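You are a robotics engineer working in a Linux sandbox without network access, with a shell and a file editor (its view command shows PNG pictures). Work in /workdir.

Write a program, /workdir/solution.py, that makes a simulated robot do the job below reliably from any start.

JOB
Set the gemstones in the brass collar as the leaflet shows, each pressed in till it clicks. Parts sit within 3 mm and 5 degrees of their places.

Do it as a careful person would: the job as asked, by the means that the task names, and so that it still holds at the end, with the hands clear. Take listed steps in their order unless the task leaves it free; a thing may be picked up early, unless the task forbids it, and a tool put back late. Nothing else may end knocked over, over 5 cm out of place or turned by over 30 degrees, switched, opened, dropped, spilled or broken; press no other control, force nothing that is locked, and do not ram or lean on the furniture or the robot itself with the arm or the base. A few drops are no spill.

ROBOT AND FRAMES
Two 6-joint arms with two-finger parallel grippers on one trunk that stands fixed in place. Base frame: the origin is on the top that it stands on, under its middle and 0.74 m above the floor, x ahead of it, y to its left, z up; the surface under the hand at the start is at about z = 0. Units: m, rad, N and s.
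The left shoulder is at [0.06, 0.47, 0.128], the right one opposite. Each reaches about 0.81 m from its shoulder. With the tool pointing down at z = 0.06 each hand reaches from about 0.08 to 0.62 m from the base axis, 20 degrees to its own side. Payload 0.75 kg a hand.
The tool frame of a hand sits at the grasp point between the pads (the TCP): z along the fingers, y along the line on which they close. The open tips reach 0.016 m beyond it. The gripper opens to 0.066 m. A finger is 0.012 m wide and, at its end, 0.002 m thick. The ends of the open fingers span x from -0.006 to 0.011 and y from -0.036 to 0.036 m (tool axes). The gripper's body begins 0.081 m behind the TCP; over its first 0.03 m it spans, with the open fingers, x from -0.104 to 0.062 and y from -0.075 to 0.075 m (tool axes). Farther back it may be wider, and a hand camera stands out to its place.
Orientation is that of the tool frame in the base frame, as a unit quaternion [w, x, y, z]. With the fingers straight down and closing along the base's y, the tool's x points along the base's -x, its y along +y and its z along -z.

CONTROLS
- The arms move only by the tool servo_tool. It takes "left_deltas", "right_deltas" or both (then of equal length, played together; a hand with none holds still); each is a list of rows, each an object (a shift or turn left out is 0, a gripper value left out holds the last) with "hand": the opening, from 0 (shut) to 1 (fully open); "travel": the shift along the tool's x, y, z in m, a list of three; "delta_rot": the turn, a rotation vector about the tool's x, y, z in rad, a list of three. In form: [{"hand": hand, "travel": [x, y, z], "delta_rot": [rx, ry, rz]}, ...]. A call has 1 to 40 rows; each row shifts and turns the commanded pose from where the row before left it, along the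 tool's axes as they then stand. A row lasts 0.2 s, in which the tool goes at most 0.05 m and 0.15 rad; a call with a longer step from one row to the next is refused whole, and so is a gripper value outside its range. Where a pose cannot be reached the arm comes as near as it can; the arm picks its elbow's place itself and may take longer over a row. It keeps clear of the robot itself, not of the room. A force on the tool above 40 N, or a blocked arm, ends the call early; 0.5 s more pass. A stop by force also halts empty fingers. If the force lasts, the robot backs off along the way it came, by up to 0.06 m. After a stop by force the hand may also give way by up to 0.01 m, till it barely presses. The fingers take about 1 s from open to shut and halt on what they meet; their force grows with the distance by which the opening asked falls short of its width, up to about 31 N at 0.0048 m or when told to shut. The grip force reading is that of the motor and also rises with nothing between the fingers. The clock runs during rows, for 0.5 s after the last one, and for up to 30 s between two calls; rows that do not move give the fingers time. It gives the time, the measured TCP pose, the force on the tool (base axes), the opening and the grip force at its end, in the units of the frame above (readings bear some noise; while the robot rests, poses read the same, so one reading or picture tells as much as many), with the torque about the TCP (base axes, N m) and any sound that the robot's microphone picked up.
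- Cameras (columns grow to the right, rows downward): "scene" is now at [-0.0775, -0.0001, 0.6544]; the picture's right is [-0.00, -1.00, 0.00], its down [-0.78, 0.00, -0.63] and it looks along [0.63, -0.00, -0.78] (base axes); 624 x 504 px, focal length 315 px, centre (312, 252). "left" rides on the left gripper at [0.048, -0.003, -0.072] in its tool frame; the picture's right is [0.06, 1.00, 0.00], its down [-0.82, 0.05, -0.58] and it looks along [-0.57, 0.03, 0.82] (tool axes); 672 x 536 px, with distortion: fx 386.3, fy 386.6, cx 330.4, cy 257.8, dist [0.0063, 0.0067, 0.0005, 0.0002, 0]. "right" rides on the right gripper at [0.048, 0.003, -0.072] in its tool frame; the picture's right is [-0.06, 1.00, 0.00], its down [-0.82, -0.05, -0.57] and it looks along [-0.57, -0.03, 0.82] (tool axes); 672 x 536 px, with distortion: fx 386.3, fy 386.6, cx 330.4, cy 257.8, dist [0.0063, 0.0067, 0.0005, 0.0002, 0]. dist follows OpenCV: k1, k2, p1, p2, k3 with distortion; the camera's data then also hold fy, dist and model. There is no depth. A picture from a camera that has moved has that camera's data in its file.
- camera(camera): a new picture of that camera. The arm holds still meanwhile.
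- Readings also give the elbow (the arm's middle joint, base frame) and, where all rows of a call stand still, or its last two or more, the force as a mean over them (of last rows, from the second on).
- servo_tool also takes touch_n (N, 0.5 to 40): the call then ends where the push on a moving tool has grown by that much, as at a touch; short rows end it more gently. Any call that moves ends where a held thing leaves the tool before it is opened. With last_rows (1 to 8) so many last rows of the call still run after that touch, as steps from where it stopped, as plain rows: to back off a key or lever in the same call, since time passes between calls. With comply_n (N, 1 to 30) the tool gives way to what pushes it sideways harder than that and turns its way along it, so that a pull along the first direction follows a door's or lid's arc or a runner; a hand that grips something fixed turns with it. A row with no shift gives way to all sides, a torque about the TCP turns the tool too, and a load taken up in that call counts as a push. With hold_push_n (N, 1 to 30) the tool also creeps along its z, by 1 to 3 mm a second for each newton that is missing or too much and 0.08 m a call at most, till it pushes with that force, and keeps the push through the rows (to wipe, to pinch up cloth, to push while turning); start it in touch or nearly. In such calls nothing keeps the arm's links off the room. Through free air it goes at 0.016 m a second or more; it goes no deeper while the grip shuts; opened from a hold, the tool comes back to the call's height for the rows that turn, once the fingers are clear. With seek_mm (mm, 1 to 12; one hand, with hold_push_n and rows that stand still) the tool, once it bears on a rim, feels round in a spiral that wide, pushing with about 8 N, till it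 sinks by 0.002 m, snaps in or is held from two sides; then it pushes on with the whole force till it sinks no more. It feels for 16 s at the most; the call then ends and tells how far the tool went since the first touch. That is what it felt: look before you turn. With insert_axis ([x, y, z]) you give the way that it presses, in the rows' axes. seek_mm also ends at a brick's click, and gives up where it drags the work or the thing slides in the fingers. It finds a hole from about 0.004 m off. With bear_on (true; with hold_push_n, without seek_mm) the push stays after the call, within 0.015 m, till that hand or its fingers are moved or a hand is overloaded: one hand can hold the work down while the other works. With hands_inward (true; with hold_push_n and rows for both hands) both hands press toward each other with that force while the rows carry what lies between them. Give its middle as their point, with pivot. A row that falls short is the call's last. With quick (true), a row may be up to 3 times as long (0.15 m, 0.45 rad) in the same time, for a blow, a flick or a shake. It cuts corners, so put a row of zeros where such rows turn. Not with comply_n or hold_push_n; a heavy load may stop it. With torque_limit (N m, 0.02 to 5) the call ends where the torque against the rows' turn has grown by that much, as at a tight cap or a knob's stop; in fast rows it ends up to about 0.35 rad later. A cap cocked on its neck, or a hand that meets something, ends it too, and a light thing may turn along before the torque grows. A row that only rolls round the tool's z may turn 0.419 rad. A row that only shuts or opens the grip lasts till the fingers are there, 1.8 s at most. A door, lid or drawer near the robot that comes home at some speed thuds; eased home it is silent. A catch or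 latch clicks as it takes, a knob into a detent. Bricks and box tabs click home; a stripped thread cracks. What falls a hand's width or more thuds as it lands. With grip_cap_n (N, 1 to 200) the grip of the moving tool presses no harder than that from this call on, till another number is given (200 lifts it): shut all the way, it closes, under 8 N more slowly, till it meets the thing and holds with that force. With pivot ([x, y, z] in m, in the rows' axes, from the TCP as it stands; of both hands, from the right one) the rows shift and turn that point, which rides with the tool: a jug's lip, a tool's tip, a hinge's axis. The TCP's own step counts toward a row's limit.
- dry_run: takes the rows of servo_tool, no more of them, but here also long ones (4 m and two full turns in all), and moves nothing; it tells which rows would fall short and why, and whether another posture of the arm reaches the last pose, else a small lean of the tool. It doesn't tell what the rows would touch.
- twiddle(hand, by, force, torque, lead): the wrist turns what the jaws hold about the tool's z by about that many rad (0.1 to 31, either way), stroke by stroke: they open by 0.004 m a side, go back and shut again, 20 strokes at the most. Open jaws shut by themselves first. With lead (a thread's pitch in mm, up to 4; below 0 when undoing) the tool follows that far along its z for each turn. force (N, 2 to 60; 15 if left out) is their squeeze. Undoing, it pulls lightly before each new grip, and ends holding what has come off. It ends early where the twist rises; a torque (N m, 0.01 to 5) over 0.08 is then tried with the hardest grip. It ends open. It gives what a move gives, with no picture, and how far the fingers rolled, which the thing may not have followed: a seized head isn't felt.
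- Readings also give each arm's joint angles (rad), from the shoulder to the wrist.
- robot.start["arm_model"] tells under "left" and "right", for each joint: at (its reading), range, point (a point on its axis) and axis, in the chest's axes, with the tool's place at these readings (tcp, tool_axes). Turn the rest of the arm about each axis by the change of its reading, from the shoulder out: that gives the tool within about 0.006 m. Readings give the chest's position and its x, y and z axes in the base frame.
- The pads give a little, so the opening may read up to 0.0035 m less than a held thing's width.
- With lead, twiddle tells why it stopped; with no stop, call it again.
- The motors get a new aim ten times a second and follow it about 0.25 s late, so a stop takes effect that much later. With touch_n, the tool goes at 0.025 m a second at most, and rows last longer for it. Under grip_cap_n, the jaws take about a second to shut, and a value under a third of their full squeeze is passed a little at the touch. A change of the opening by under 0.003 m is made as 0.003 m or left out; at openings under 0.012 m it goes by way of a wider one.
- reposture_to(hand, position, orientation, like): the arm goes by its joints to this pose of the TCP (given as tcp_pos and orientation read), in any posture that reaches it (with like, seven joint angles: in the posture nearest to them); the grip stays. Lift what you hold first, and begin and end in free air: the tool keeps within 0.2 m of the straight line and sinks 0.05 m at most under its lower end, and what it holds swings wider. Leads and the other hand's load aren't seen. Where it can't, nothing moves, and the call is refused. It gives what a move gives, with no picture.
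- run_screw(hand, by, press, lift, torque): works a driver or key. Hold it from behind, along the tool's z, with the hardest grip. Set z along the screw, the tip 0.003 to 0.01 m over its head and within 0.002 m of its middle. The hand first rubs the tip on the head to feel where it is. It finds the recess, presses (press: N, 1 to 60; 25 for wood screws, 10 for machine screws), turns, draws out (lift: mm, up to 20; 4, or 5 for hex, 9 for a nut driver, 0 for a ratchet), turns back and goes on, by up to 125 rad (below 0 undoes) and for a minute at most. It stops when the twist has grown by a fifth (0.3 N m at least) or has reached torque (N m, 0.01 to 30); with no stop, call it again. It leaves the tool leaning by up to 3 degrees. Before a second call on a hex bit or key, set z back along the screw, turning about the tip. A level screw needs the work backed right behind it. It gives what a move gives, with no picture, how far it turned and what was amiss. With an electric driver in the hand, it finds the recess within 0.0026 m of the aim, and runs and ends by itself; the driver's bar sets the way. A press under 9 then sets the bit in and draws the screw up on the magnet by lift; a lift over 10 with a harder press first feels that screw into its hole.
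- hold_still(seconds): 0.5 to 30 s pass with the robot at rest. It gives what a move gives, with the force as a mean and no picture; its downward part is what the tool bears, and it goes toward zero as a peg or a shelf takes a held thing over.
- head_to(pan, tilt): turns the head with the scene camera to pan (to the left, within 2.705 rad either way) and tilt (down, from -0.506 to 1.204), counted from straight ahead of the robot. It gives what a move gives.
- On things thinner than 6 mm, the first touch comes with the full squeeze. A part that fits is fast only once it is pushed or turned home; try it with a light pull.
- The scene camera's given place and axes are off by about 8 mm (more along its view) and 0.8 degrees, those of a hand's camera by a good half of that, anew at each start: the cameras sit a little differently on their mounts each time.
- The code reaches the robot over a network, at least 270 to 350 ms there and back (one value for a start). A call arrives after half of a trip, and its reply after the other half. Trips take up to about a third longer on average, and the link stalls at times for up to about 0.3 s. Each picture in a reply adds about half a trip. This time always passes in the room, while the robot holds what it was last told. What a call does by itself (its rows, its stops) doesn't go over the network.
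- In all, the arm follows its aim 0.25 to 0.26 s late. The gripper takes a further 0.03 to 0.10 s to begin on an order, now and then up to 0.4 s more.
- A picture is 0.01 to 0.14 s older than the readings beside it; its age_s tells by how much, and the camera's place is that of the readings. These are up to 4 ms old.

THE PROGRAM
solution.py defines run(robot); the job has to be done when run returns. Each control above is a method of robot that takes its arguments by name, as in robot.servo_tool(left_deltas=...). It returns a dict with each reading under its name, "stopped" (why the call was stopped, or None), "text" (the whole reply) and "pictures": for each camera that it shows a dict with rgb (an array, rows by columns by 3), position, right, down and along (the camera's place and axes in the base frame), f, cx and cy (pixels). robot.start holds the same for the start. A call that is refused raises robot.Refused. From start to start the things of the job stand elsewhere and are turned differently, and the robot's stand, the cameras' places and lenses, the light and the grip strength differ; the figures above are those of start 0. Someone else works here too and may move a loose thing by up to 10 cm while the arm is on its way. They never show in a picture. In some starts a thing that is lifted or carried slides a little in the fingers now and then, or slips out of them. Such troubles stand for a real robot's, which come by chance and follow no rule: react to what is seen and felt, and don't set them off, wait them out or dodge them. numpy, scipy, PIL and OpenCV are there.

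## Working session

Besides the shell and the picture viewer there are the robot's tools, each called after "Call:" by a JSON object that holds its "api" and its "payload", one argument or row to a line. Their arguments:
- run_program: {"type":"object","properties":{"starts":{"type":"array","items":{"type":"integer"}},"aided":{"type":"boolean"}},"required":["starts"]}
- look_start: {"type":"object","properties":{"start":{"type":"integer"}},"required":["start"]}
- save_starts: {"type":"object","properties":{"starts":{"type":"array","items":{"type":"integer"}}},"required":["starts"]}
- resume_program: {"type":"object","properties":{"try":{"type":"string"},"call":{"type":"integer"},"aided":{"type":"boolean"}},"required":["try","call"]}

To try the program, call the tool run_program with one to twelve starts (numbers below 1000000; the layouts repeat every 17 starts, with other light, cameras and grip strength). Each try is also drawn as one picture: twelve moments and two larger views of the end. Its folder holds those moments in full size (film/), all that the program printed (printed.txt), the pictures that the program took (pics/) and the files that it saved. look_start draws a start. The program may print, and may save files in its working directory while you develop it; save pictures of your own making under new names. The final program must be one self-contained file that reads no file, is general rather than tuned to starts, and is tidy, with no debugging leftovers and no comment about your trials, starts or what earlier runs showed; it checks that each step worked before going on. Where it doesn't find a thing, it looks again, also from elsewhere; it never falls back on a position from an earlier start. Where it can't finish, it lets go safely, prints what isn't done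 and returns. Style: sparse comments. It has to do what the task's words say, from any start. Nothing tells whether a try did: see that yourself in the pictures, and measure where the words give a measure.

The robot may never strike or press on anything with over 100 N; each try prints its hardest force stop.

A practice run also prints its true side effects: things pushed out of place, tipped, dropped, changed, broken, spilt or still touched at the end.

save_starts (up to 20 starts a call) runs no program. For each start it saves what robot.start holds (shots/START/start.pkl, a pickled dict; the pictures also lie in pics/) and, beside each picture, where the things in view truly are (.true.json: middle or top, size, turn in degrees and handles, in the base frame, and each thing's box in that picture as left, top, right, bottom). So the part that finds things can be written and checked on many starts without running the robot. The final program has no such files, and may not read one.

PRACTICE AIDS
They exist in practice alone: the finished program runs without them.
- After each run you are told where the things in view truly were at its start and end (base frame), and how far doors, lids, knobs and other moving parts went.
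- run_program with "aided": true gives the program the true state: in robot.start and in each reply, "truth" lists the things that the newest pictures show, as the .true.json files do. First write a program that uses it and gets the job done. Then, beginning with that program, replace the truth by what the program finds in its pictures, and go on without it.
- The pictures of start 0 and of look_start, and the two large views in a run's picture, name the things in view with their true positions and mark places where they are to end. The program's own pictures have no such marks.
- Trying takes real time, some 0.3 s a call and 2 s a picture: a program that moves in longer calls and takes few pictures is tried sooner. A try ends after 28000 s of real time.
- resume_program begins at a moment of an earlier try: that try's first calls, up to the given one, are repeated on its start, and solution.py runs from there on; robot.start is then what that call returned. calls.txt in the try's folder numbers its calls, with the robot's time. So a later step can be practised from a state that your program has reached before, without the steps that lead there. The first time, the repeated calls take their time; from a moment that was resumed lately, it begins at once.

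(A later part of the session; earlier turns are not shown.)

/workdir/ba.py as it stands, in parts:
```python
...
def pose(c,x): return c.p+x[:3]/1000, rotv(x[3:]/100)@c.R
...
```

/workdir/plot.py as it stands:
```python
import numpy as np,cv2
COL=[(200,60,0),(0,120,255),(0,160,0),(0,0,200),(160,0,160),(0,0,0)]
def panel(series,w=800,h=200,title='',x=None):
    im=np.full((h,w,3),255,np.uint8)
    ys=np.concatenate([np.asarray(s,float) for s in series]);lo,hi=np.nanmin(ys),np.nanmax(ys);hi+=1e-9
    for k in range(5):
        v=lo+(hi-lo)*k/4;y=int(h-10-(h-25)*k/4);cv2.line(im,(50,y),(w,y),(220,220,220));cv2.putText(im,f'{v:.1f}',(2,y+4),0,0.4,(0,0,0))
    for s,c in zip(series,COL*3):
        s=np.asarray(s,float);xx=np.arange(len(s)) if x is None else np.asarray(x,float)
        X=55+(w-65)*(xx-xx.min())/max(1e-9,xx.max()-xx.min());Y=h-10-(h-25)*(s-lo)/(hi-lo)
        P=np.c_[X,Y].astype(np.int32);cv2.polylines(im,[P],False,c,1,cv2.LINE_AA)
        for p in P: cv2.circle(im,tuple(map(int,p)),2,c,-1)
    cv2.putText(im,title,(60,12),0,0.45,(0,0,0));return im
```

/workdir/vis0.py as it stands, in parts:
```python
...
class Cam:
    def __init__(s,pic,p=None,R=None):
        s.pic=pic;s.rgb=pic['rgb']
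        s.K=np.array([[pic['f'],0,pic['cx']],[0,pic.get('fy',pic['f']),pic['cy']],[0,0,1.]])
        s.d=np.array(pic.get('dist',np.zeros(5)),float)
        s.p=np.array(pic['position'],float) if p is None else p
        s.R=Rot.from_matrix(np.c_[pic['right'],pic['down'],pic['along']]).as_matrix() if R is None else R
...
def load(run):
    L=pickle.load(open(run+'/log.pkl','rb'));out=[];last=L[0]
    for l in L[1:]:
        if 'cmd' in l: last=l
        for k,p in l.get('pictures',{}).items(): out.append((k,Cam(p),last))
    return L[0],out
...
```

View /workdir/tmp/a.png

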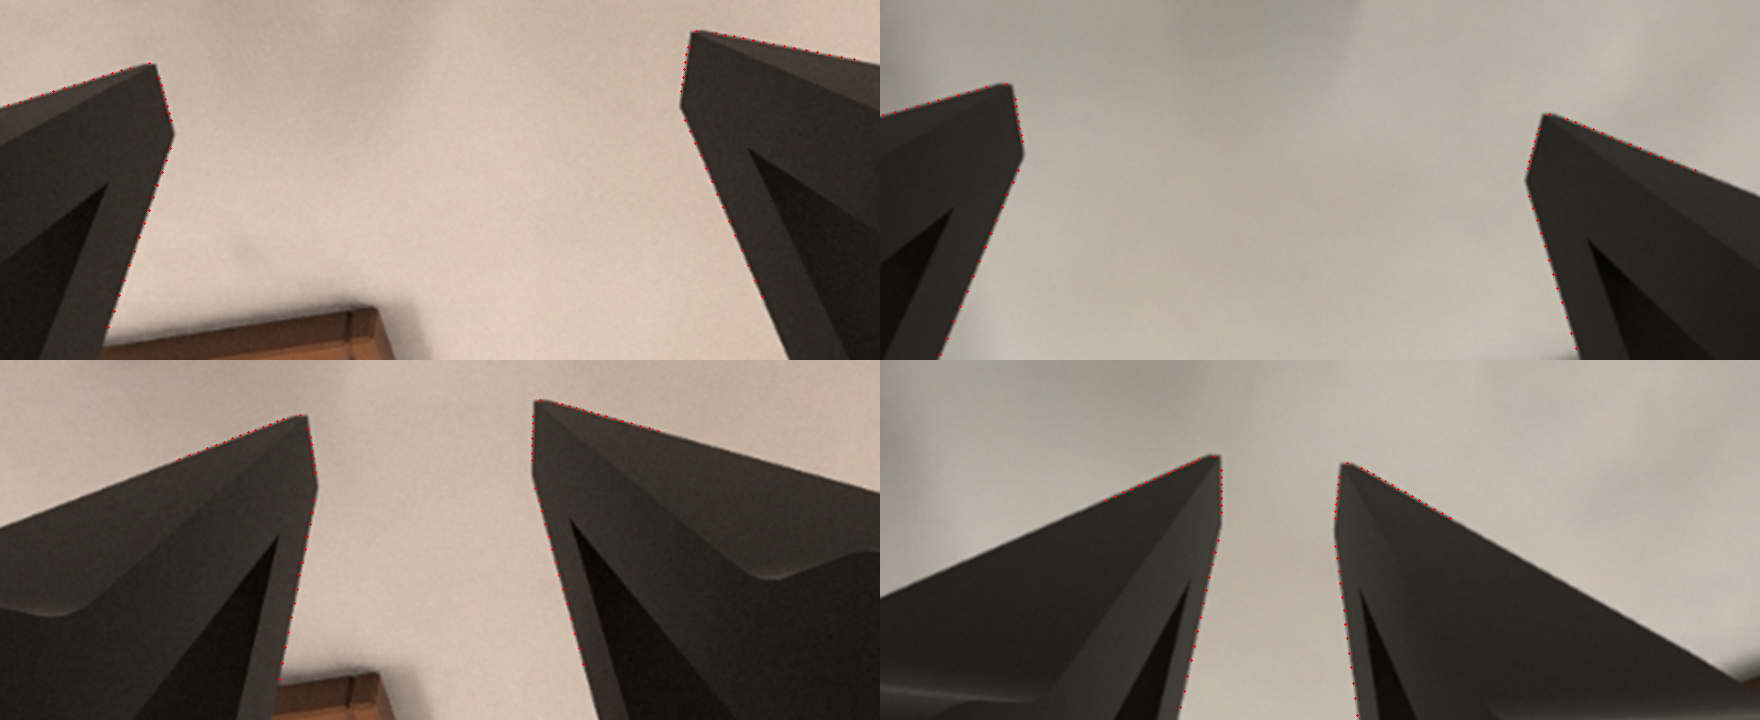

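```bash
cd /workdir; mkdir -p src; cat > src/a_geom.py <<'EOF'
"""Sets the gemstones in the brass collar, in the leaflet's order, and presses each one home."""
import cv2
import numpy as np
from scipy.optimize import least_squares
from scipy.spatial.transform import Rotation

UP = np.array([0.0, 0.0, 1.0])
DOWN = np.diag([-1.0, 1.0, -1.0])
TIP = 0.016
FULL_OPEN = 0.066

# Stones: radius, height of the straight wall, height of the dome.
STONES = {
    'red': (0.0140, 0.0090, 0.0080),
    'blue': (0.0115, 0.0090, 0.0067),
    'green': (0.0095, 0.0090, 0.0055),
    'white': (0.0075, 0.0090, 0.0043),
}
# The leaflet: stones from the middle socket to either end, and its steps.
HALF_ROW = ['red', 'white', 'blue', 'white', 'green', 'white', 'green']
STEPS = [('red', 'blue'), ('green',), ('white',)]

# The collar, about its middle, with its gap toward +x.
HALF_SOCKETS = np.array([[-60.0, 0.0], [-54.68, 28.31], [-41.11, 50.81], [-20.69, 67.43],
                         [2.21, 75.72], [26.5, 76.08], [49.53, 68.22]]) / 1000
RIM_Z = 0.0235
PLATE_Z = 0.0215
SEAT_Z = 0.0215
INNER_EDGE = (0.0228, 0.0596)
OUTER_EDGE = (0.0113, np.array([94.45, 94.6, 94.9, 95.0, 94.4, 93.0]) / 1000)
TRAY_Z = 0.005

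SOCKETS = np.vstack([HALF_SOCKETS[:0:-1] * [1, -1], HALF_SOCKETS])
KINDS = HALF_ROW[:0:-1] + HALF_ROW


class Failed(Exception):
    pass


def rot(v):
    return cv2.Rodrigues(np.asarray(v, float))[0]


def log_rot(R):
    return Rotation.from_matrix(R).as_rotvec()


def from_quat(q):
    return Rotation.from_quat([q[1], q[2], q[3], q[0]]).as_matrix()


def to_quat(R):
    return np.roll(Rotation.from_matrix(R).as_quat(), 1).tolist()


def unit(v):
    v = np.asarray(v, float)
    return v / (np.linalg.norm(v, axis=-1, keepdims=True) + 1e-12)


def wrap(a):
    return (a + np.pi) % (2 * np.pi) - np.pi


def upright(yaw):
    return rot(UP * yaw) @ DOWN


def circle(angles):
    return np.stack([np.cos(angles), np.sin(angles), 0 * angles], -1)


class Chain:
    """The kinematics of one arm, from the model that the robot gives at the start."""
    JOINTS = [0, 1, 3, 4, 5, 6]

    def __init__(self, start, side):
        model = start['arm_model'][side]
        pick = lambda key: np.array(model[key], float)[self.JOINTS]
        self.at, self.limits, self.axes = pick('at'), pick('range'), unit(pick('axis'))
        self.points = pick('point') + start['chest position']
        self.tcp = np.array(model['tcp']) + start['chest position']
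        self.frame = Rotation.from_matrix(np.array(model['tool_axes']).T).as_matrix()

    def forward(self, q):
        R, t, points, axes = np.eye(3), np.zeros(3), [], []
        for point, axis, angle in zip(self.points, self.axes, q - self.at):
            points.append(R @ point + t)
            axes.append(R @ axis)
            turn = rot(axis * angle)
            t, R = t + R @ (point - turn @ point), R @ turn
        p = R @ self.tcp + t
        return p, R @ self.frame, np.vstack([np.cross(axes, p - points).T, np.transpose(axes)])

    def inverse(self, p, R, q):
        """Joint angles near q for a pose, and the distance by which they miss it."""
        q = np.array(q, float)
        for _ in range(40):
            at, axes, J = self.forward(q)
            miss = np.r_[p - at, 0.3 * log_rot(R @ axes.T)]
            if np.abs(miss).max() < 1e-6:
                break
            J[3:] *= 0.3
            step = np.linalg.solve(J.T @ J + 1e-6 * np.eye(6), J.T @ miss)
            q = np.clip(q + step * min(1, 0.3 / np.abs(step).max()), *self.limits.T)
        return q, np.linalg.norm(miss)
EOF
cat > src/b_vision.py <<'EOF'


class View:
    """A picture with the pose of its camera; hidden marks the pixels that are not to be used."""

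    def __init__(self, picture):
        self.rgb = cv2.GaussianBlur(picture['rgb'].astype(np.float32), (0, 0), 0.7)
        self.K = np.array([[picture['f'], 0, picture['cx']],
                           [0, picture.get('fy', picture['f']), picture['cy']], [0, 0, 1.0]])
        self.dist = np.array(picture.get('dist', np.zeros(5)), float)
        self.p = np.array(picture['position'], float)
        self.R = Rotation.from_matrix(np.c_[picture['right'], picture['down'], picture['along']]).as_matrix()
        self.hidden = np.zeros(self.rgb.shape[:2], np.uint8)

    def project(self, X, pose=None):
        p, R = pose or (self.p, self.R)
        c = (np.asarray(X) - p) @ R
        depth = np.maximum(c[..., 2], 0.005)
        x, y = np.clip(c[..., 0] / depth, -4, 4), np.clip(c[..., 1] / depth, -4, 4)
        r = x * x + y * y
        k1, k2, p1, p2, k3 = self.dist
        gain = 1 + r * (k1 + r * (k2 + r * k3))
        x, y = x * gain + 2 * p1 * x * y + p2 * (r + 2 * x * x), y * gain + p1 * (r + 2 * y * y) + 2 * p2 * x * y
        return np.stack([self.K[0, 0] * x + self.K[0, 2], self.K[1, 1] * y + self.K[1, 2]], -1)

    def on_plane(self, uv, z):
        flat = cv2.undistortPoints(np.asarray(uv, float).reshape(-1, 1, 2), self.K, self.dist)[:, 0]
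        rays = np.c_[flat, np.ones(len(flat))] @ self.R.T
        return self.p + rays * ((z - self.p[2]) / np.minimum(rays[:, 2], -0.05))[:, None]

    def visible(self, uv, mask=None, border=4):
        mask = self.hidden if mask is None else mask
        h, w = mask.shape
        u, v = uv[..., 0], uv[..., 1]
        inside = (u > border) & (u < w - 1 - border) & (v > border) & (v < h - 1 - border)
        return inside & (mask[np.clip(v + 0.5, 0, h - 1).astype(int), np.clip(u + 0.5, 0, w - 1).astype(int)] == 0)

    def cover(self, mask, X, margin, pose=None):
        hull = cv2.convexHull(np.round(self.project(X, pose)).astype(np.int32))
        cv2.fillConvexPoly(mask, hull, 1)
        cv2.polylines(mask, [hull], True, 1, 2 * margin)


def sample(image, uv):
    grid = uv.astype(np.float32).reshape(-1, uv.shape[-2], 2)
    values = cv2.remap(image, grid, None, cv2.INTER_LINEAR, borderMode=cv2.BORDER_REPLICATE)
    return values.reshape(uv.shape[:-1] + image.shape[2:])


def image_normals(view, X, outward, tangent, pose=None):
    uv = view.project(X, pose)
    along = view.project(X + 1e-4 * tangent, pose) - uv
    normal = unit(np.stack([along[..., 1], -along[..., 0]], -1))
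    side = ((view.project(X + 1e-4 * outward, pose) - uv) * normal).sum(-1)
    return uv, normal * np.where(side < 0, -1, 1)[..., None]


def find_edges(image, uv, normal, reach):
    """The steepest rise (for colour, change) along each normal: its offset in pixels and its strength."""
    steps = np.arange(-reach - 1.5, reach + 1.6, 0.5)
    profile = sample(image, uv[:, None] + normal[:, None] * steps[:, None])
    rise = profile[:, 4:] - profile[:, :-4]
    if rise.ndim == 3:
        rise = np.linalg.norm(rise, axis=2)
    steps = steps[2:-2]
    peaks = (rise[:, 1:-1] >= rise[:, :-2]) & (rise[:, 1:-1] >= rise[:, 2:])
    best = (rise[:, 1:-1] * peaks * (1 - 0.4 * (steps[1:-1] / reach) ** 2)).argmax(1) + 1
    rows = np.arange(len(uv))
    a, b, c = rise[rows, best - 1], rise[rows, best], rise[rows, best + 1]
    offset = steps[best] + 0.5 * np.clip(0.5 * (a - c) / np.minimum(a - 2 * b + c, -1e-6), -1, 1)
    return offset, b * peaks[rows, best - 1]


def robust_step(J, residual, weight, scale, prior, x):
    """Solves for a change of x with outliers weighed down; returns it, the data's information and the inliers."""
    step = np.zeros(len(x))
    for widen in (4, 2, 1.4, 1, 1):
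        left = residual - J @ step
        w = weight / (1 + (left / (scale * widen)) ** 2) ** 2
        info = (J.T * w) @ J
        step = np.linalg.solve(info + prior, (J.T * w) @ residual - prior @ x)
    return step, info, np.abs(residual - J @ step) < 1.5 * scale


def moved(pose, x):
    return pose[0] + x[:3], rot(x[3:]) @ pose[1]


def fit_pose(view, image, outline, pose, prior, reaches, least):
    """Fits a camera's pose to the edges of outline(pose), which gives points, outward and tangent directions."""
    x = np.zeros(6)
    for reach in reaches:
        now = moved(pose, x)
        X, outward, tangent = outline(now)
        if len(X) < 12:
            return None
        uv, normal = image_normals(view, X, outward, tangent, now)
        offset, strength = find_edges(image, uv, normal, reach)
        J = np.stack([((view.project(X, moved(now, d)) - uv) * normal).sum(1) / 1e-5 for d in 1e-5 * np.eye(6)], 1)
        weight = np.clip(strength / least - 1, 0, 1)
        step, info, inliers = robust_step(J, offset, weight, max(0.9, reach / 4), prior, x)
        x += step
    good = inliers & (weight > 0)
    return moved(pose, x), info, int(good.sum()), good.mean()


def finger_outline(width, sign):
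    """A finger's corners in the tool frame: up its near edge, across its tip and up its far edge."""
    P = np.array([[9.23, 10.45, -4], [5.03, 1.57, 16], [5.03, 0, 16], [-5.03, 0, 16], [-15.22, 2.9, -14]]) / 1000
    P[:, 1] = sign * (P[:, 1] + width / 2)
    return P


def fit_mount(views, width, mount):
    """The pose of a hand's camera in the tool frame, from the fingers in its pictures."""
    X, outward, tangent = [], [], []
    for sign in (-1, 1):
        P = finger_outline(width, sign)
        for a, b, count, out in ((0, 1, 24, [1, 0, 0]), (2, 3, 14, [0, -sign, 0]), (3, 4, 24, [0, -sign, 0])):
            X.append(P[a] + (P[b] - P[a]) * np.linspace(0.12, 0.88, count)[:, None])
            outward.append(np.tile(out, (count, 1)))
            tangent.append(np.tile(unit(P[b] - P[a]), (count, 1)))
    X, outward, tangent = np.vstack(X), np.vstack(outward), np.vstack(tangent)
    image = np.minimum(np.max([v.rgb.mean(2) for v in views], 0), 210)
    dark = (image < np.percentile(image[400:], 20) * 1.5 + 35).astype(np.float32)
    shifts = np.stack(np.meshgrid(*[np.arange(-0.012, 0.0121, 0.001)] * 3), -1).reshape(-1, 3)
    _, normal = image_normals(views[0], X, outward, tangent, mount)
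    uv = views[0].project(X[::2] - shifts[:, None], mount)
    score = (sample(dark, uv - 3 * normal[::2]) - sample(dark, uv + 3 * normal[::2])).mean(1)
    start = mount[0] + shifts[score.argmax()], mount[1]
    prior = np.diag(1 / np.array([0.01] * 3 + [0.006] * 3) ** 2) * 0.3
    fit = fit_pose(views[0], image, lambda pose: (X, outward, tangent), start, prior, (8, 5, 3, 2), 10)
    return fit[0] if fit[3] > 0.6 else None


def hide_fingers(view, width, mount):
    for sign in (-1, 1):
        P = finger_outline(width, sign)
        uv = view.project(P, mount)
        near = uv[1] + unit(uv[0] - uv[1]) * 2000
        far = uv[3] + unit(uv[4] - uv[3]) * 2000
        polygon = np.round(np.vstack([near, uv[1:4], far, [near[0], far[1]]])).astype(np.int32)
        cv2.fillPoly(view.hidden, [polygon], 1)
        cv2.polylines(view.hidden, [polygon], True, 1, 7)
        slider = np.array([[x, sign * (width / 2 + y), z] for x, z in ((0.031, -0.04), (0, -0.05))
                           for y in (0.014, 0.09)])
        view.cover(view.hidden, slider, 3, mount)


def silhouette(kind, base, axis, eye, count=40):
    """Points on the outlines of stones, as seen from eye, and the surface normals there."""
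    radius, wall, dome = STONES[kind]
    base = np.asarray(base, float)[..., None, :]
    sight = unit(base + axis * wall / 2 - eye)
    across = unit(np.cross(sight, axis + [1e-6, 2e-6, 0]))
    angles = (np.arange(count)[:, None] + 0.5) * 2 * np.pi / count
    rim = np.cos(angles) * across + np.sin(angles) * np.cross(across, sight)
    normal = rim
    for _ in range(3):
        rise = normal @ axis
        flat = normal - rise[..., None] * axis
        top = np.maximum(rise, 0)[..., None]
        size = np.sqrt(radius ** 2 * (flat ** 2).sum(-1, keepdims=True) + (dome * top) ** 2) + 1e-12
        X = base + (radius ** 2 * flat + dome ** 2 * top * axis) / size + (top > 0) * wall * axis
        ray = X - eye
        normal = unit(rim - sight * ((rim * ray).sum(-1) / (sight * ray).sum(-1))[..., None])
    return X, normal


def even_silhouette(kind, base, axis, eye, count=72):
    X, normal = silhouette(kind, base, axis, eye, 96)
    both = np.hstack([X, normal])
    both = np.vstack([both, both[:1]])
    rays = unit(both[:, :3] - eye)
    arc = np.r_[0, np.cumsum(np.linalg.norm(np.diff(rays, axis=0), axis=1))]
    at = np.linspace(0, arc[-1], count, endpoint=False)
    both = np.stack([np.interp(at, arc, column) for column in both.T], 1)
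    return both[:, :3], unit(both[:, 3:])


def tint(rgb, kind):
    """How much pixels look like a kind of stone, from 0 to 1."""
    r, g, b = np.moveaxis(np.log(rgb + 8), -1, 0)
    if kind == 'white':
        return np.clip((0.62 - np.abs(r - b - 0.15)) / 0.2, 0, 1) * np.clip((0.3 - np.abs(r - g - 0.04)) / 0.1, 0, 1)
    lead = {'red': r - np.maximum(g, b) - 0.35, 'green': g - np.maximum(r, b - 0.15),
            'blue': b - np.maximum(r + 0.15, g + 0.05)}[kind]
    return np.clip((lead - 0.12) / 0.25, 0, 1)


def stone_scores(view, kind, bases, axis, mask, gap):
    """How well the picture shows a stone at each of the given places."""
    X, outward = silhouette(kind, bases, axis, view.p, 24)
    uv, normal = image_normals(view, X, outward, np.cross(outward, unit(X - view.p)))
    seen = view.visible(uv, mask)
    inner, outer = sample(view.rgb, uv - gap * normal), sample(view.rgb, uv + gap * normal)
    if kind == 'white':
        step = np.log(inner + 12) - np.log(outer + 12)
        bright = step.mean(-1)
        hue = np.linalg.norm(step - bright[..., None], axis=-1)
        score = np.tanh((np.maximum(bright, -0.5 * bright) + 2 * hue) / 0.3) * tint(inner, kind)
    else:
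        score = tint(inner, kind) - tint(outer, kind)
    return (score * seen).sum(-1) / (seen.sum(-1) + 3), seen.mean(-1)


def fit_stone(view, kind, base, axis, spread, mask):
    """Fits the middle of a stone's foot to its outline; spread is the covariance of the guess."""
    prior, x = np.linalg.inv(spread) * 0.5, np.zeros(3)
    for reach in (3.5, 2.5, 2):
        X, outward = even_silhouette(kind, base + x, axis, view.p)
        uv, normal = image_normals(view, X, outward, np.cross(outward, unit(X - view.p)))
        offset, strength = find_edges(view.rgb, uv, normal, reach)
        seen = view.visible(uv, mask)
        weight = np.clip((strength - 5) / 15, 0, 1) * seen
        J = np.stack([((view.project(X + d) - uv) * normal).sum(1) / 1e-5 for d in 1e-5 * np.eye(3)], 1)
        step, info, inliers = robust_step(J, offset, weight, 1.0, prior, x)
        x += step
    return base + x, info, (inliers & (weight > 0)).sum() / max(seen.sum(), 20)


def collar_frame(place):
    return np.array([place[0], place[1], 0.0]), rot(UP * place[2])


def collar_outline(eye, empty):
    """The edges of the brass in the collar's frame, as seen from eye: points, directions into it, tangents."""
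    X, inward = [], []
    for k in empty:
        radius = STONES[KINDS[k]][0]
        out = circle(np.linspace(0, 2 * np.pi, int(radius * 3200), endpoint=False))
        middle = np.r_[SOCKETS[k], RIM_Z]
        slope = ((middle + radius * out - eye) * out).sum(1) / (eye[2] - RIM_Z)
        X.append(middle + out * (radius + np.interp(slope, RIM_SLOPES, RIM_SHIFTS))[:, None])
        inward.append(out)
    angles = np.arange(-2.0, 2.01, 0.04)
    out = circle(np.pi + angles)
    X.append([INNER_EDGE[0], 0, PLATE_Z] + out * INNER_EDGE[1])
    inward.append(out)
    angles = np.arange(-2.0, 2.01, 0.03)
    out = circle(np.pi + angles)
    radius = np.interp(np.abs(angles), np.linspace(0, 2, len(OUTER_EDGE[1])), OUTER_EDGE[1])
    X.append([OUTER_EDGE[0], 0, PLATE_Z] + out * radius[:, None])
    inward.append(-out)
    X, inward = np.vstack(X), np.vstack(inward)
    return X, inward, np.cross(UP, inward)


RIM_SLOPES = np.array([-1.6, -1, -0.5, -0.2, 0, 0.2, 0.5, 1, 1.6])
RIM_SHIFTS = np.array([-0.86, -0.3, 0.23, 0.46, 0.1, 0.04, -0.11, -0.42, -1.13]) / 1000


def brass_image(view):
    return view.rgb @ np.float32([0.5, 0.5, -0.6])


def fit_collar(view, pose, filled, spread, reaches, mask):
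    """The camera's pose in the collar's frame, from a guess that is good to spread (m, rad)."""
    empty = [k for k in range(len(KINDS)) if k not in filled]

    def outline(now):
        covered = mask.copy()
        for k in filled:
            X, _ = silhouette(KINDS[k], np.r_[SOCKETS[k], SEAT_Z], UP, now[0], 24)
            view.cover(covered, X, 5, now)
        X, inward, tangent = collar_outline(now[0], empty)
        seen = view.visible(view.project(X, now), covered) & (np.linalg.norm(X - now[0], axis=1) < 2.2 * now[0][2])
        return X[seen], inward[seen], tangent[seen]

    prior = np.diag(1 / np.repeat(spread, 3) ** 2)
    return fit_pose(view, brass_image(view), outline, pose, prior, reaches, 8)


def spot_collar(view):
    """A rough place (x, y, turn) of the collar, by matching its shape in a view from above."""
    cell = 0.002
    xs, ys = np.arange(-0.05, 0.65, cell), np.arange(-0.45, 0.45, cell)
    uv = view.project(np.stack([*np.meshgrid(xs, ys), np.full((len(ys), len(xs)), RIM_Z)], -1))
    r, g, b = np.moveaxis(np.log(sample(view.rgb, uv) + 8), -1, 0)
    brass = (g - b > 0.5) & (r - g > -0.05) & (r - g < 0.45)
    image = (np.where(brass, 1.0, -0.6) * view.visible(uv)).astype(np.float32)
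    grid = np.stack(np.meshgrid(*[np.arange(-60, 61) * cell] * 2), -1)
    best = (0, None)
    for turn in np.radians(np.arange(-180, 180, 4)):
        P = grid @ rot(UP * turn)[:2, :2]
        outer = np.linalg.norm(P - [OUTER_EDGE[0], 0], axis=-1) - OUTER_EDGE[1][0]
        shape = (outer < 0) & (np.linalg.norm(P - [INNER_EDGE[0], 0], axis=-1) > INNER_EDGE[1]) & (P[..., 0] < 0.072)
        for middle, kind in zip(SOCKETS, KINDS):
            shape &= np.linalg.norm(P - middle, axis=-1) > STONES[kind][0]
        template = np.where(shape, 1.0, -0.3 * (outer < 0.008)).astype(np.float32)
        match = cv2.matchTemplate(image, template, cv2.TM_CCORR) / (template * np.where(shape, 1, -0.6)).sum()
        _, score, _, (i, j) = cv2.minMaxLoc(match)
        if score > best[0]:
            best = score, np.array([xs[i + 60], ys[j + 60], turn])
    return best
EOF
cat > dev.py <<'EOF'
import glob,pickle,sys,json
exec(''.join(open(f).read() for f in sorted(glob.glob('/workdir/src/[a-y]_*.py'))))
np.set_printoptions(suppress=True,linewidth=200)
def load_old(run):
    L=pickle.load(open(run+'/log.pkl','rb'));out=[];last=L[0]
    for l in L[1:]:
        if 'cmd' in l: last=l
        for k,p in l.get('pictures',{}).items(): out.append((k,p,last))
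    return L[0],out
def nominal(pic,l,side):
    v=View(pic);R=from_quat(l[side+'_orientation']);return R.T@(v.p-l[side+'_tcp_pos']),R.T@v.R
def draw(v,uv,col=(255,0,0),im=None,s=2):
    if im is None:
        im=v.rgb.copy();im[v.hidden>0]=im[v.hidden>0]*0.7+[0,0,60];im=cv2.resize(np.clip(im,0,255).astype(np.uint8),None,fx=s,fy=s,interpolation=cv2.INTER_CUBIC)
    for p in np.reshape(uv,(-1,2)): cv2.circle(im,tuple(np.round((p+.5)*s-.5).astype(int).tolist()),1,col,-1)
    return im
def save(ims,cols,name='/workdir/tmp/a.png',sc=1):
    ims=list(ims)
    while len(ims)%cols: ims.append(ims[0]*0)
    g=np.vstack([np.hstack(ims[i:i+cols]) for i in range(0,len(ims),cols)])
    cv2.imwrite(name,cv2.resize(g,None,fx=sc,fy=sc,interpolation=cv2.INTER_AREA)[:,:,::-1])
EOF
cat > t1.py <<'EOF'
from dev import *
import time
for i in range(17):
    s=pickle.load(open(f'shots/{i}/start.pkl','rb'))
    for side in ('left','right'):
        m=nominal(s['pictures'][side],s,side);f=fit_mount([View(s['pictures'][side])],s[side+'_grip_width'],m)
        print(i,side,(m[0]*1000).round(1),None if f is None else (((f[0]-m[0])*1000).round(1),np.degrees(log_rot(f[1]@m[1].T)).round(2)),end=' ')
    print()
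st,V=load_old('runs/004_start5')
out=[];ims=[]
for side in ('left','right'):
    W=[v for v in V if v[0]==side];m=nominal(W[0][1],W[0][2],side)
    f=fit_mount([View(v[1]) for v in W[:4]],0.066,m);print((f[0]-m[0])*1000,np.degrees(log_rot(f[1]@m[1].T)))
    corr=np.zeros(6)
    for n,(s_,pic,l) in enumerate(W):
        v=View(pic);hide_fingers(v,0.066,f);t=time.time()
        sc,pl=spot_collar(v) if n<11 else (0,pl)
        o,Rc=collar_frame(pl)
        r=fit_collar(v,(Rc.T@(v.p-o),Rc.T@v.R) if n<11 else moved((v.p-[0.263,0.01,0],v.R),corr),[],(0.01,0.05),(16,10,6,4,2.5,2),v.hidden)
        corr=np.r_[r[0][0]+[0.263,0.01,0]-v.p,log_rot(r[0][1]@v.R.T)]
        if n<12: print(side,round(sc,2),pl.round(3),r[2],round(r[3],2),(corr[:3]*1000).round(1),np.degrees(corr[3:]).round(2),round(time.time()-t,2))
        out.append((side,pic,l,r,m,f))
        if n in (0,5,9): ims.append(draw(v,v.project(collar_outline(r[0][0],range(13))[0],r[0])))
pickle.dump((st,out),open('tmp/fits.pkl','wb'));save(ims,3,sc=0.5)
EOF
python3 t1.py
```

```text
0 left [ 47.   -2.7 -70.1] (array([-3.2, -2.5, -2.1]), array([-0.37,  0.16, -0.78])) 0 right [ 47.7   3.  -70.7] (array([-0.8, -0.7,  3.5]), array([ 0.14, -0.15,  0.53])) 
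1 left [ 47.5  -3.3 -70.5] (array([-14.1,  -1.4,  13.5]), array([-0.27, -0.47,  0.15])) 1 right [ 47.6   2.7 -70.9] (array([ 0.8, -3.5, -7.3]), array([-0.07, -0.45, -0.06])) 
2 left [ 47.9  -2.6 -70.3] (array([ 0.9,  1.7, -0.6]), array([-0.4 , -0.11, -0.29])) 2 right [ 47.2   3.  -70.6] (array([-4.4, -0. , -3.3]), array([0.1 , 0.07, 0.23])) 
3 left [ 47.3  -3.5 -70.2] (array([-5.8,  3.8,  1. ]), array([-0.34, -0.18, -0.4 ])) 3 right [ 47.3   2.9 -70.6] (array([-1.4,  0.4, -5.4]), array([ 0.12, -0.77,  0.41])) 
4 left [ 48.   -2.8 -70.5] (array([-6.8,  3.5,  2.6]), array([-0.21, -0.62, -0.17])) 4 right [ 47.3   3.2 -70.6] (array([-8.4, -3.3,  1.9]), array([ 0.18, -0.69,  0.47])) 
5 left [ 48.2  -3.1 -70.3] (array([-3.5,  3.8,  2.7]), array([-0.42, -0.94, -0.51])) 5 right [ 47.8   3.1 -70.7] (array([-8.8,  0.9,  6.9]), array([ 0.52, -0.69,  0.27])) 
6 left [ 48.2  -2.7 -70.3] (array([-1.4, -0.8, -4.5]), array([-0.37, -0.14,  0.04])) 6 right [ 47.3   2.6 -70.4] (array([-5.6, -3.2,  0.7]), array([ 0.06, -0.55,  0.41])) 
7 left [ 48.2  -3.1 -70.1] (array([-5.6, -2.6,  2.7]), array([-0.61, -0.79, -0.07])) 7 right [ 47.6   3.1 -70.8] (array([ 2.5,  4.5, -0.4]), array([-0.23, -0.79, -0.14])) 
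8 left [ 48.1  -2.4 -70.5] (array([-1.5,  2.1, -9. ]), array([ 0.36, -0.6 , -0.04])) 8 right [ 47.7   3.  -70.8] (array([-0.1,  3. ,  1.3]), array([ 0.27, -0.65, -0.01])) 
9 left [ 47.3  -3.8 -70.1] (array([-2.7,  3.1,  8.1]), array([ 0.1 , -0.85,  0.07])) 9 right [ 47.6   3.  -70.3] (array([-6.2, -2.8,  0.9]), array([-0.15, -0.7 ,  0.14])) 
10 left [ 48.1  -3.1 -70.4] (array([-5.5, -1.4, -1.6]), array([-0.48, -0.33, -0.2 ])) 10 right [ 47.3   3.  -70.7] (array([-9.7, -2.5,  7.1]), array([-0.44, -0.84,  0.59])) 
11 left [ 48.   -3.5 -69.5] (array([-5.8, -0.1, -7.5]), array([-0.15, -0.67, -0.17])) 11 right [ 47.6   2.9 -70.7] (array([-4.1,  4. ,  0.9]), array([-0.44, -0.56,  0.47])) 
12 left [ 47.1  -2.  -70.2] (array([ 1. , -1.8, -6. ]), array([-0.1 , -0.63,  0.25])) 12 right [ 47.2   2.9 -70.6] (array([-6.7, -3.9, -2.2]), array([-0.14, -0.47,  0.21])) 
13 left [ 47.1  -3.1 -70.4] (array([ 0.6, -0.5, -6.6]), array([-0.77, -0.36, -0.07])) 13 right [ 47.7   3.  -70.5] (array([-2.7,  0.6, -1.6]), array([ 0.39, -0.44, -0.17])) 
14 left [ 47.   -2.6 -70. ] (array([-2.5,  0.4,  0.5]), array([-0.8 , -0.56, -0.37])) 14 right [ 47.5   2.6 -70.6] (array([-0. ,  1.2, -1.9]), array([ 0.36, -0.43,  0.79])) 
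15 left [ 48.1  -2.4 -70. ] (array([-1.3, -1.5, -2.3]), array([ 0.08, -0.76, -0.05])) 15 right [ 47.6   3.  -70.4] (array([ 2.4, -1.6, -4. ]), array([ 0.45, -0.71, -0.46])) 
16 left [ 47.5  -3.4 -70.9] (array([ -0.2,  -3.1, -10.9]), array([-0.64, -0.11,  0.22])) 16 right [ 47.5   2.7 -71.1] (array([ 2.6,  7.9, -5.9]), array([-0.27, -0.41,  0.15])) 
[-3.05630128  4.00247879  2.62747859] [-0.37071952 -0.98387366 -0.47360345]
left 0.79 [0.27  0.006 0.   ] 504 1.0 [2.7 7.2 0.5] [-0.61  1.87 -0.7 ] 0.55
left 0.86 [0.268 0.006 0.   ] 586 1.0 [2.9 7.4 0.8] [-0.42  1.84 -0.48] 0.54
left 0.66 [0.266 0.004 0.   ] 435 0.98 [3.  6.6 1.2] [-0.44  1.86  0.02] 0.54
left 0.6 [0.264 0.006 0.   ] 378 0.92 [3.  6.8 1.1] [-0.66  1.89  0.01] 0.54
left 0.35 [0.264 0.006 0.   ] 216 0.97 [2.9 6.5 0.7] [-0.92  1.62  0.16] 0.53
left 0.28 [0.262 0.006 0.   ] 144 0.92 [ 5.1  7.2 -0.8] [-1.8   1.69  0.07] 0.53
left 0.61 [0.262 0.014 0.   ] 507 0.91 [ 7.   2.7 -2.9] [-1.7   1.97 -0.1 ] 0.54
left 0.67 [0.264 0.018 0.   ] 607 0.99 [ 6.8  2.8 -4.4] [-2.05  1.93 -0.19] 0.53
left 0.64 [0.26 0.01 0.  ] 463 0.84 [ 7.   3.8 -0.8] [-1.17  1.84  0.07] 0.54
left 0.32 [0.266 0.006 0.   ] 254 0.9 [-0.5  5.1  1.1] [-0.62  1.96  0.32] 0.55
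left 0.43 [0.262 0.004 0.   ] 280 0.93 [2.8 6.3 1. ] [-0.77  1.69  0.31] 0.55
left 0 [0.262 0.004 0.   ] 278 0.93 [3. 6. 1.] [-0.68  1.76  0.3 ] 0.01
[-8.22469977  1.15453029  6.91348006] [ 0.51156745 -0.80680165  0.2724769 ]
right 0.74 [0.258 0.008 0.   ] 501 0.99 [ 6.3  2.  -6.1] [ 0.38  0.21 -0.5 ] 0.54
right 0.85 [0.26  0.008 0.   ] 597 1.0 [ 6.4  1.8 -5.8] [ 0.34  0.34 -0.52] 0.58
right 0.64 [0.262 0.008 0.   ] 431 0.99 [ 6.6  1.7 -5.1] [ 0.33  0.47 -0.66] 0.55
right 0.56 [0.258 0.008 0.   ] 359 0.9 [ 6.5  1.7 -5.5] [ 0.43  0.37 -0.67] 0.56
right 0.32 [0.258 0.008 0.   ] 201 0.94 [ 6.8  2.1 -5.5] [ 0.41  0.45 -0.76] 0.55
right 0.25 [0.26  0.006 0.   ] 111 0.95 [ 6.8  4.  -5.5] [ 0.79  0.99 -0.67] 0.54
right 0.74 [0.262 0.004 0.   ] 425 0.78 [ 0.1  6.6 -6.9] [ 0.76  0.14 -0.52] 0.55
right 0.82 [0.262 0.004 0.   ] 556 0.93 [ 0.3  6.6 -8.5] [ 0.97  0.08 -0.46] 0.55
right 0.63 [0.262 0.006 0.   ] 434 0.83 [ 1.6  6.6 -5.6] [ 0.55  0.2  -0.57] 0.55
right 0.33 [0.266 0.    0.698] 155 0.5 [29.6 71.9 -4.2] [ -5.71   4.93 -40.7 ] 0.54
right 0.44 [0.26  0.008 0.   ] 279 0.91 [ 6.2  2.4 -5.8] [ 0.14  0.18 -0.79] 0.54
```

```bash
cd /workdir; cat > t2.py <<'EOF'
from dev import *
from plot import panel
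st,out=pickle.load(open('tmp/fits.pkl','rb'))
cols=[]
for side in ('left','right'):
    C=Chain(st,side);D=[]
    for s_,pic,l,r,m,f in out:
        if s_!=side or r[3]<0.7: continue
        v=View(pic);Rt=v.R@m[1].T;pt=v.p-Rt@m[0]
        q=C.inverse(pt,Rt,np.array(l[side+'_joint angles'])[C.JOINTS])[0]
        D.append((q,r[0],r[1],m,f))
    def res(v,raw=False):
        o=[];rw=[]
        for q,(p,R),info,m,f in D:
            J=C.forward(q)[2]
            a,B,_=C.forward(q+v[:6]+np.r_[0,v[15:18][:2]*J[2,1:3],0,v[17]*J[2,4],0])
            cp=a+B@(f[0]+[0.0025,0,0]+v[6:9]);cR=B@rot(v[9:12])@f[1]
            oc,Rc=collar_frame(v[12:15]+[0.263,0.01,0])
            e=np.r_[Rc.T@(cp-oc)-p,log_rot(Rc.T@cR@R.T)]
            cov=np.linalg.inv(info)*9+np.diag([0.0003]*3+[0.002]*3)**2
            o.append(np.linalg.cholesky(np.linalg.inv(cov)).T@e)
            tip=R@f[1].T@([0,0,TIP]-f[0]);rw.append(np.r_[(e[:3]+np.cross(e[3:],tip))*1000,np.degrees(e[3:])])
        if raw: return np.array(rw)
        return np.concatenate(o+[v/np.r_[[0.03]*6,[0.001]*3,[0.006]*3,0.001,0.001,0.001,[0.05]*3]])
    s=least_squares(res,np.zeros(18),x_scale=0.01,loss='soft_l1');print(side,(s.x*1000).round(1));R=res(s.x,True);print(R[:11].round(2),R.std(0).round(2))
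    cols.append(np.vstack([panel([R[:,j] for j in range(3)],h=300),panel([R[:,j] for j in range(3,6)],h=300)]))
cv2.imwrite('tmp/a.png',np.hstack(cols))
EOF
python3 t2.py
```

```text
left [-17.   -2.5  -1.   42.7   1.7 -37.1   0.4  -0.1   0.    1.8   9.6   1.1  -0.9  -0.    0.3   8.2 -19.1   3.3]
[[-0.58 -0.1   0.05  0.05  0.01 -0.03]
 [-0.04 -0.42  0.12  0.13  0.12 -0.09]
 [-0.03 -0.25 -0.26  0.14  0.01  0.01]
 [-0.17 -0.3  -0.16  0.04 -0.13  0.02]
 [-0.26  0.06 -0.09  0.12 -0.05  0.01]
 [-0.18 -0.3   0.67  0.58 -0.27  0.04]
 [-0.14  0.02  0.83  0.18 -0.21  0.16]
 [-0.79 -0.05  1.52  0.42 -0.17  0.11]
 [ 0.07 -0.27 -0.16  0.11 -0.11  0.15]
 [ 0.13  0.   -0.24  0.32  0.07 -0.01]
 [ 0.15  0.01 -0.21  0.11 -0.08  0.  ]] [0.19 0.18 0.36 0.24 0.08 0.05]
right [ -2.3   1.3   1.7   9.2  -9.3   1.4  -0.2  -0.2  -0.4  -4.6  12.7   0.4  -0.4  -0.7  -0.1  11.8 -11.5  -0.2]
[[-0.2  -0.14  0.17 -0.03  0.08  0.01]
 [-0.16  0.12  0.28 -0.01  0.    0.01]
 [-0.13  0.05 -0.54  0.   -0.17  0.02]
 [-0.03  0.09 -0.25 -0.06 -0.16  0.02]
 [-0.08 -0.06 -0.13 -0.01 -0.29  0.08]
 [-0.31  0.27  0.13 -0.3  -0.99 -0.01]
 [-0.24  0.05  0.29 -0.05 -0.16 -0.14]
 [-0.59 -0.24  1.34 -0.28 -0.11 -0.17]
 [ 0.01  0.17 -0.52  0.04 -0.14 -0.12]
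 [ 0.13 -0.1  -0.06  0.24 -0.    0.08]] [0.19 0.15 0.51 0.15 0.28 0.08]
```

View /workdir/tmp/a.png

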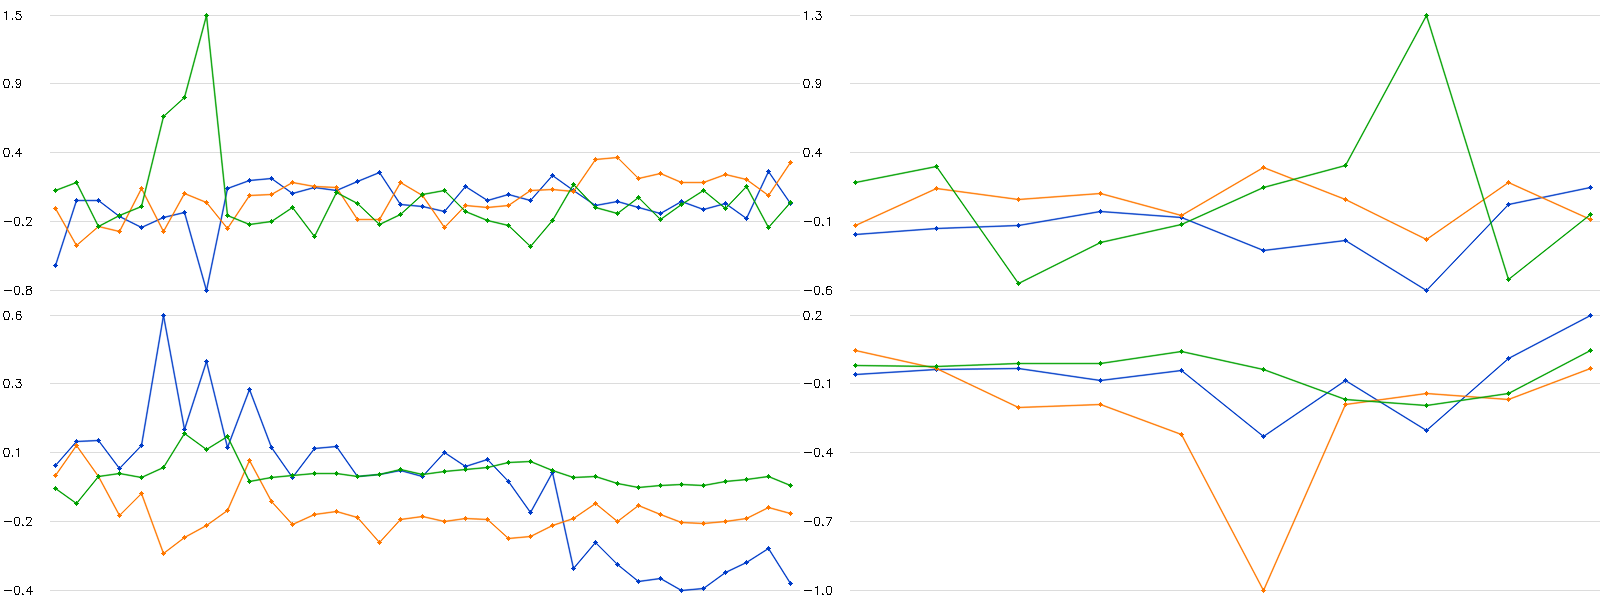

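```bash
cd /workdir; cat > fing2.py <<'EOF'
from dev import *
sets=[]
for i in range(17):
    s=pickle.load(open(f'shots/{i}/start.pkl','rb'))
    for side in ('left','right'): sets.append((nominal(s['pictures'][side],s,side),[(View(s['pictures'][side]),s[side+'_grip_width'])]))
st,V=load_old('runs/005_start2')
for side in ('left','right'):
    W=[v for v in V if v[0]==side and v[2][side+'_tcp_pos'][0]<0.09 and v[2][side+'_grip_width']>0.005]
    sets.append((nominal(W[0][1],W[0][2],side),[(View(v[1]),v[2][side+'_grip_width']) for v in W]))
def pts(g,w,sign):
    hw,t,xa,ya,xd,yd=g/1000
    P=np.array([[xa,ya,-0.004],[hw,t,0.016],[hw,0,0.016],[-hw,0,0.016],[xd,yd,-0.014]]);P[:,1]=sign*(P[:,1]+w/2)
    X=[];O=[];T=[]
    for a,b,n,out in ((0,1,12,[1,0,0]),(2,3,7,[0,-sign,0]),(3,4,12,[0,-sign,0])):
        X.append(P[a]+(P[b]-P[a])*np.linspace(.12,.88,n)[:,None]);O.append(np.tile(out,(n,1)));T.append(np.tile(unit(P[b]-P[a]),(n,1)))
    return np.vstack(X),np.vstack(O),np.vstack(T)
g=np.array([5.03,1.57,9.23,10.45,-15.22,2.9]);X0=[];M=[]
for m,vs in sets:
    f=fit_mount([vs[0][0]],vs[0][1],m);X0.append(np.r_[f[0]-m[0],log_rot(f[1]@m[1].T)]*1000);o=[]
    for v,w in vs:
        for sg in(-1,1):
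            uv,n=image_normals(v,*pts(g,w,sg),f);off,s=find_edges(np.minimum(v.rgb.mean(2),210),uv,n,3);o.append((v,w,sg,uv+n*off[:,None],n,s>25))
    M.append(o)
def res(v):
    g=v[:6];X=v[6:].reshape(-1,6);out=[]
    for (m,_),o,x in zip(sets,M,X):
        f=moved(m,x/1000)
        for vw,w,sg,q,n,ok in o: out.append(((vw.project(pts(g,w,sg)[0],f)-q)*n).sum(1)[ok]*(2 if len(o)>2 else 1))
    return np.concatenate(out+[X[:,3:].ravel()/6*0.5,X[:,3:].mean(0)*5,[(g[1]-1.57)*10]])
s=least_squares(res,np.r_[g,np.ravel(X0)],loss='soft_l1',f_scale=0.4,max_nfev=12)
X=s.x[6:].reshape(-1,6);print(s.x[:6].round(2),X.mean(0).round(2),X.std(0).round(2),np.median(np.abs(s.fun)))
print(X[0::2].mean(0).round(2),X[1::2].mean(0).round(2))
EOF
time python3 fing2.py; python3 - <<'EOF'
import json
for i in range(17):
    seen={}
    for c in ('scene','left','right'):
        for t in json.load(open(f'/workdir/shots/{i}/pics/000_{c}.true.json'))['things']: seen[(t['name'],tuple(t['centre']))]=t
    G=[k[1] for k in seen if 'gem' in k[0]]
    l=[g for g in G if g[1]>0];r=[g for g in G if g[1]<0]
    f=lambda G:(len(G),min(g[0] for g in G),max(g[0] for g in G),min(g[1] for g in G),max(g[1] for g in G)) if G else None
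    print(i,f(l),f(r),[(k[1][:2],t['yaw']) for k,t in seen.items() if k[0]=='leaflet'])
EOF
```

```text
[  5.     1.58   9.01  10.39 -15.7    2.95] [-3.89  0.23 -1.28 -1.65  0.02  1.  ] [3.77 2.74 5.   6.66 5.11 6.16] 0.11827260191474259
[-3.91  0.26 -1.51 -5.39  0.28 -2.68] [-3.87  0.2  -1.06  2.1  -0.23  4.68]
0 (7, 0.172, 0.311, 0.194, 0.326) (6, 0.249, 0.377, -0.377, -0.302) [((0.535, 0.206), -90.0)]
1 (7, 0.212, 0.353, 0.164, 0.299) (4, 0.286, 0.36, -0.356, -0.28) [((0.611, -0.265), 90.0), ((0.63, 0.206), -81.0)]
2 (7, 0.157, 0.312, 0.206, 0.359) (6, 0.214, 0.341, -0.291, -0.217) []
3 (7, 0.167, 0.306, 0.243, 0.375) (6, 0.192, 0.302, -0.281, -0.183) [((0.538, 0.246), -102.0)]
4 (7, 0.216, 0.356, 0.198, 0.331) (6, 0.213, 0.345, -0.349, -0.268) []
5 (7, 0.191, 0.313, 0.236, 0.349) (6, 0.079, 0.205, -0.25, -0.176) [((0.523, 0.27), -100.0)]
6 (7, 0.061, 0.178, 0.166, 0.277) (6, 0.19, 0.312, -0.372, -0.24) [((0.515, 0.238), -105.0), ((0.511, -0.265), 90.0)]
7 (7, 0.151, 0.286, 0.197, 0.326) (3, 0.048, 0.104, -0.27, -0.191) [((0.529, 0.246), -97.0), ((0.561, -0.215), 90.0)]
8 (7, 0.204, 0.33, 0.186, 0.303) (6, 0.272, 0.387, -0.387, -0.278) []
9 (7, 0.135, 0.276, 0.18, 0.316) (6, 0.189, 0.31, -0.338, -0.256) [((0.534, 0.21), -74.0)]
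10 (7, 0.205, 0.355, 0.21, 0.356) None [((0.592, 0.262), -79.0), ((0.611, -0.215), 90.0)]
11 (6, 0.24, 0.349, 0.234, 0.375) (2, 0.303, 0.31, -0.285, -0.21) [((0.613, 0.234), -86.0), ((0.611, -0.215), 90.0)]
12 (7, 0.235, 0.366, 0.188, 0.311) (6, 0.15, 0.284, -0.299, -0.215) []
13 (7, 0.056, 0.211, 0.189, 0.341) (6, 0.143, 0.289, -0.296, -0.186) [((0.549, 0.249), -83.0)]
14 (7, 0.185, 0.342, 0.237, 0.392) (4, 0.182, 0.239, -0.316, -0.228) [((0.56, 0.299), -89.0), ((0.561, -0.215), 90.0)]
15 (7, 0.194, 0.349, 0.182, 0.334) (6, 0.185, 0.298, -0.323, -0.221) []
16 (7, 0.192, 0.312, 0.25, 0.363) (6, 0.174, 0.295, -0.308, -0.166) [((0.551, 0.244), -107.0)]
real	0m20.206s
user	0m21.313s
sys	0m0.775s
```

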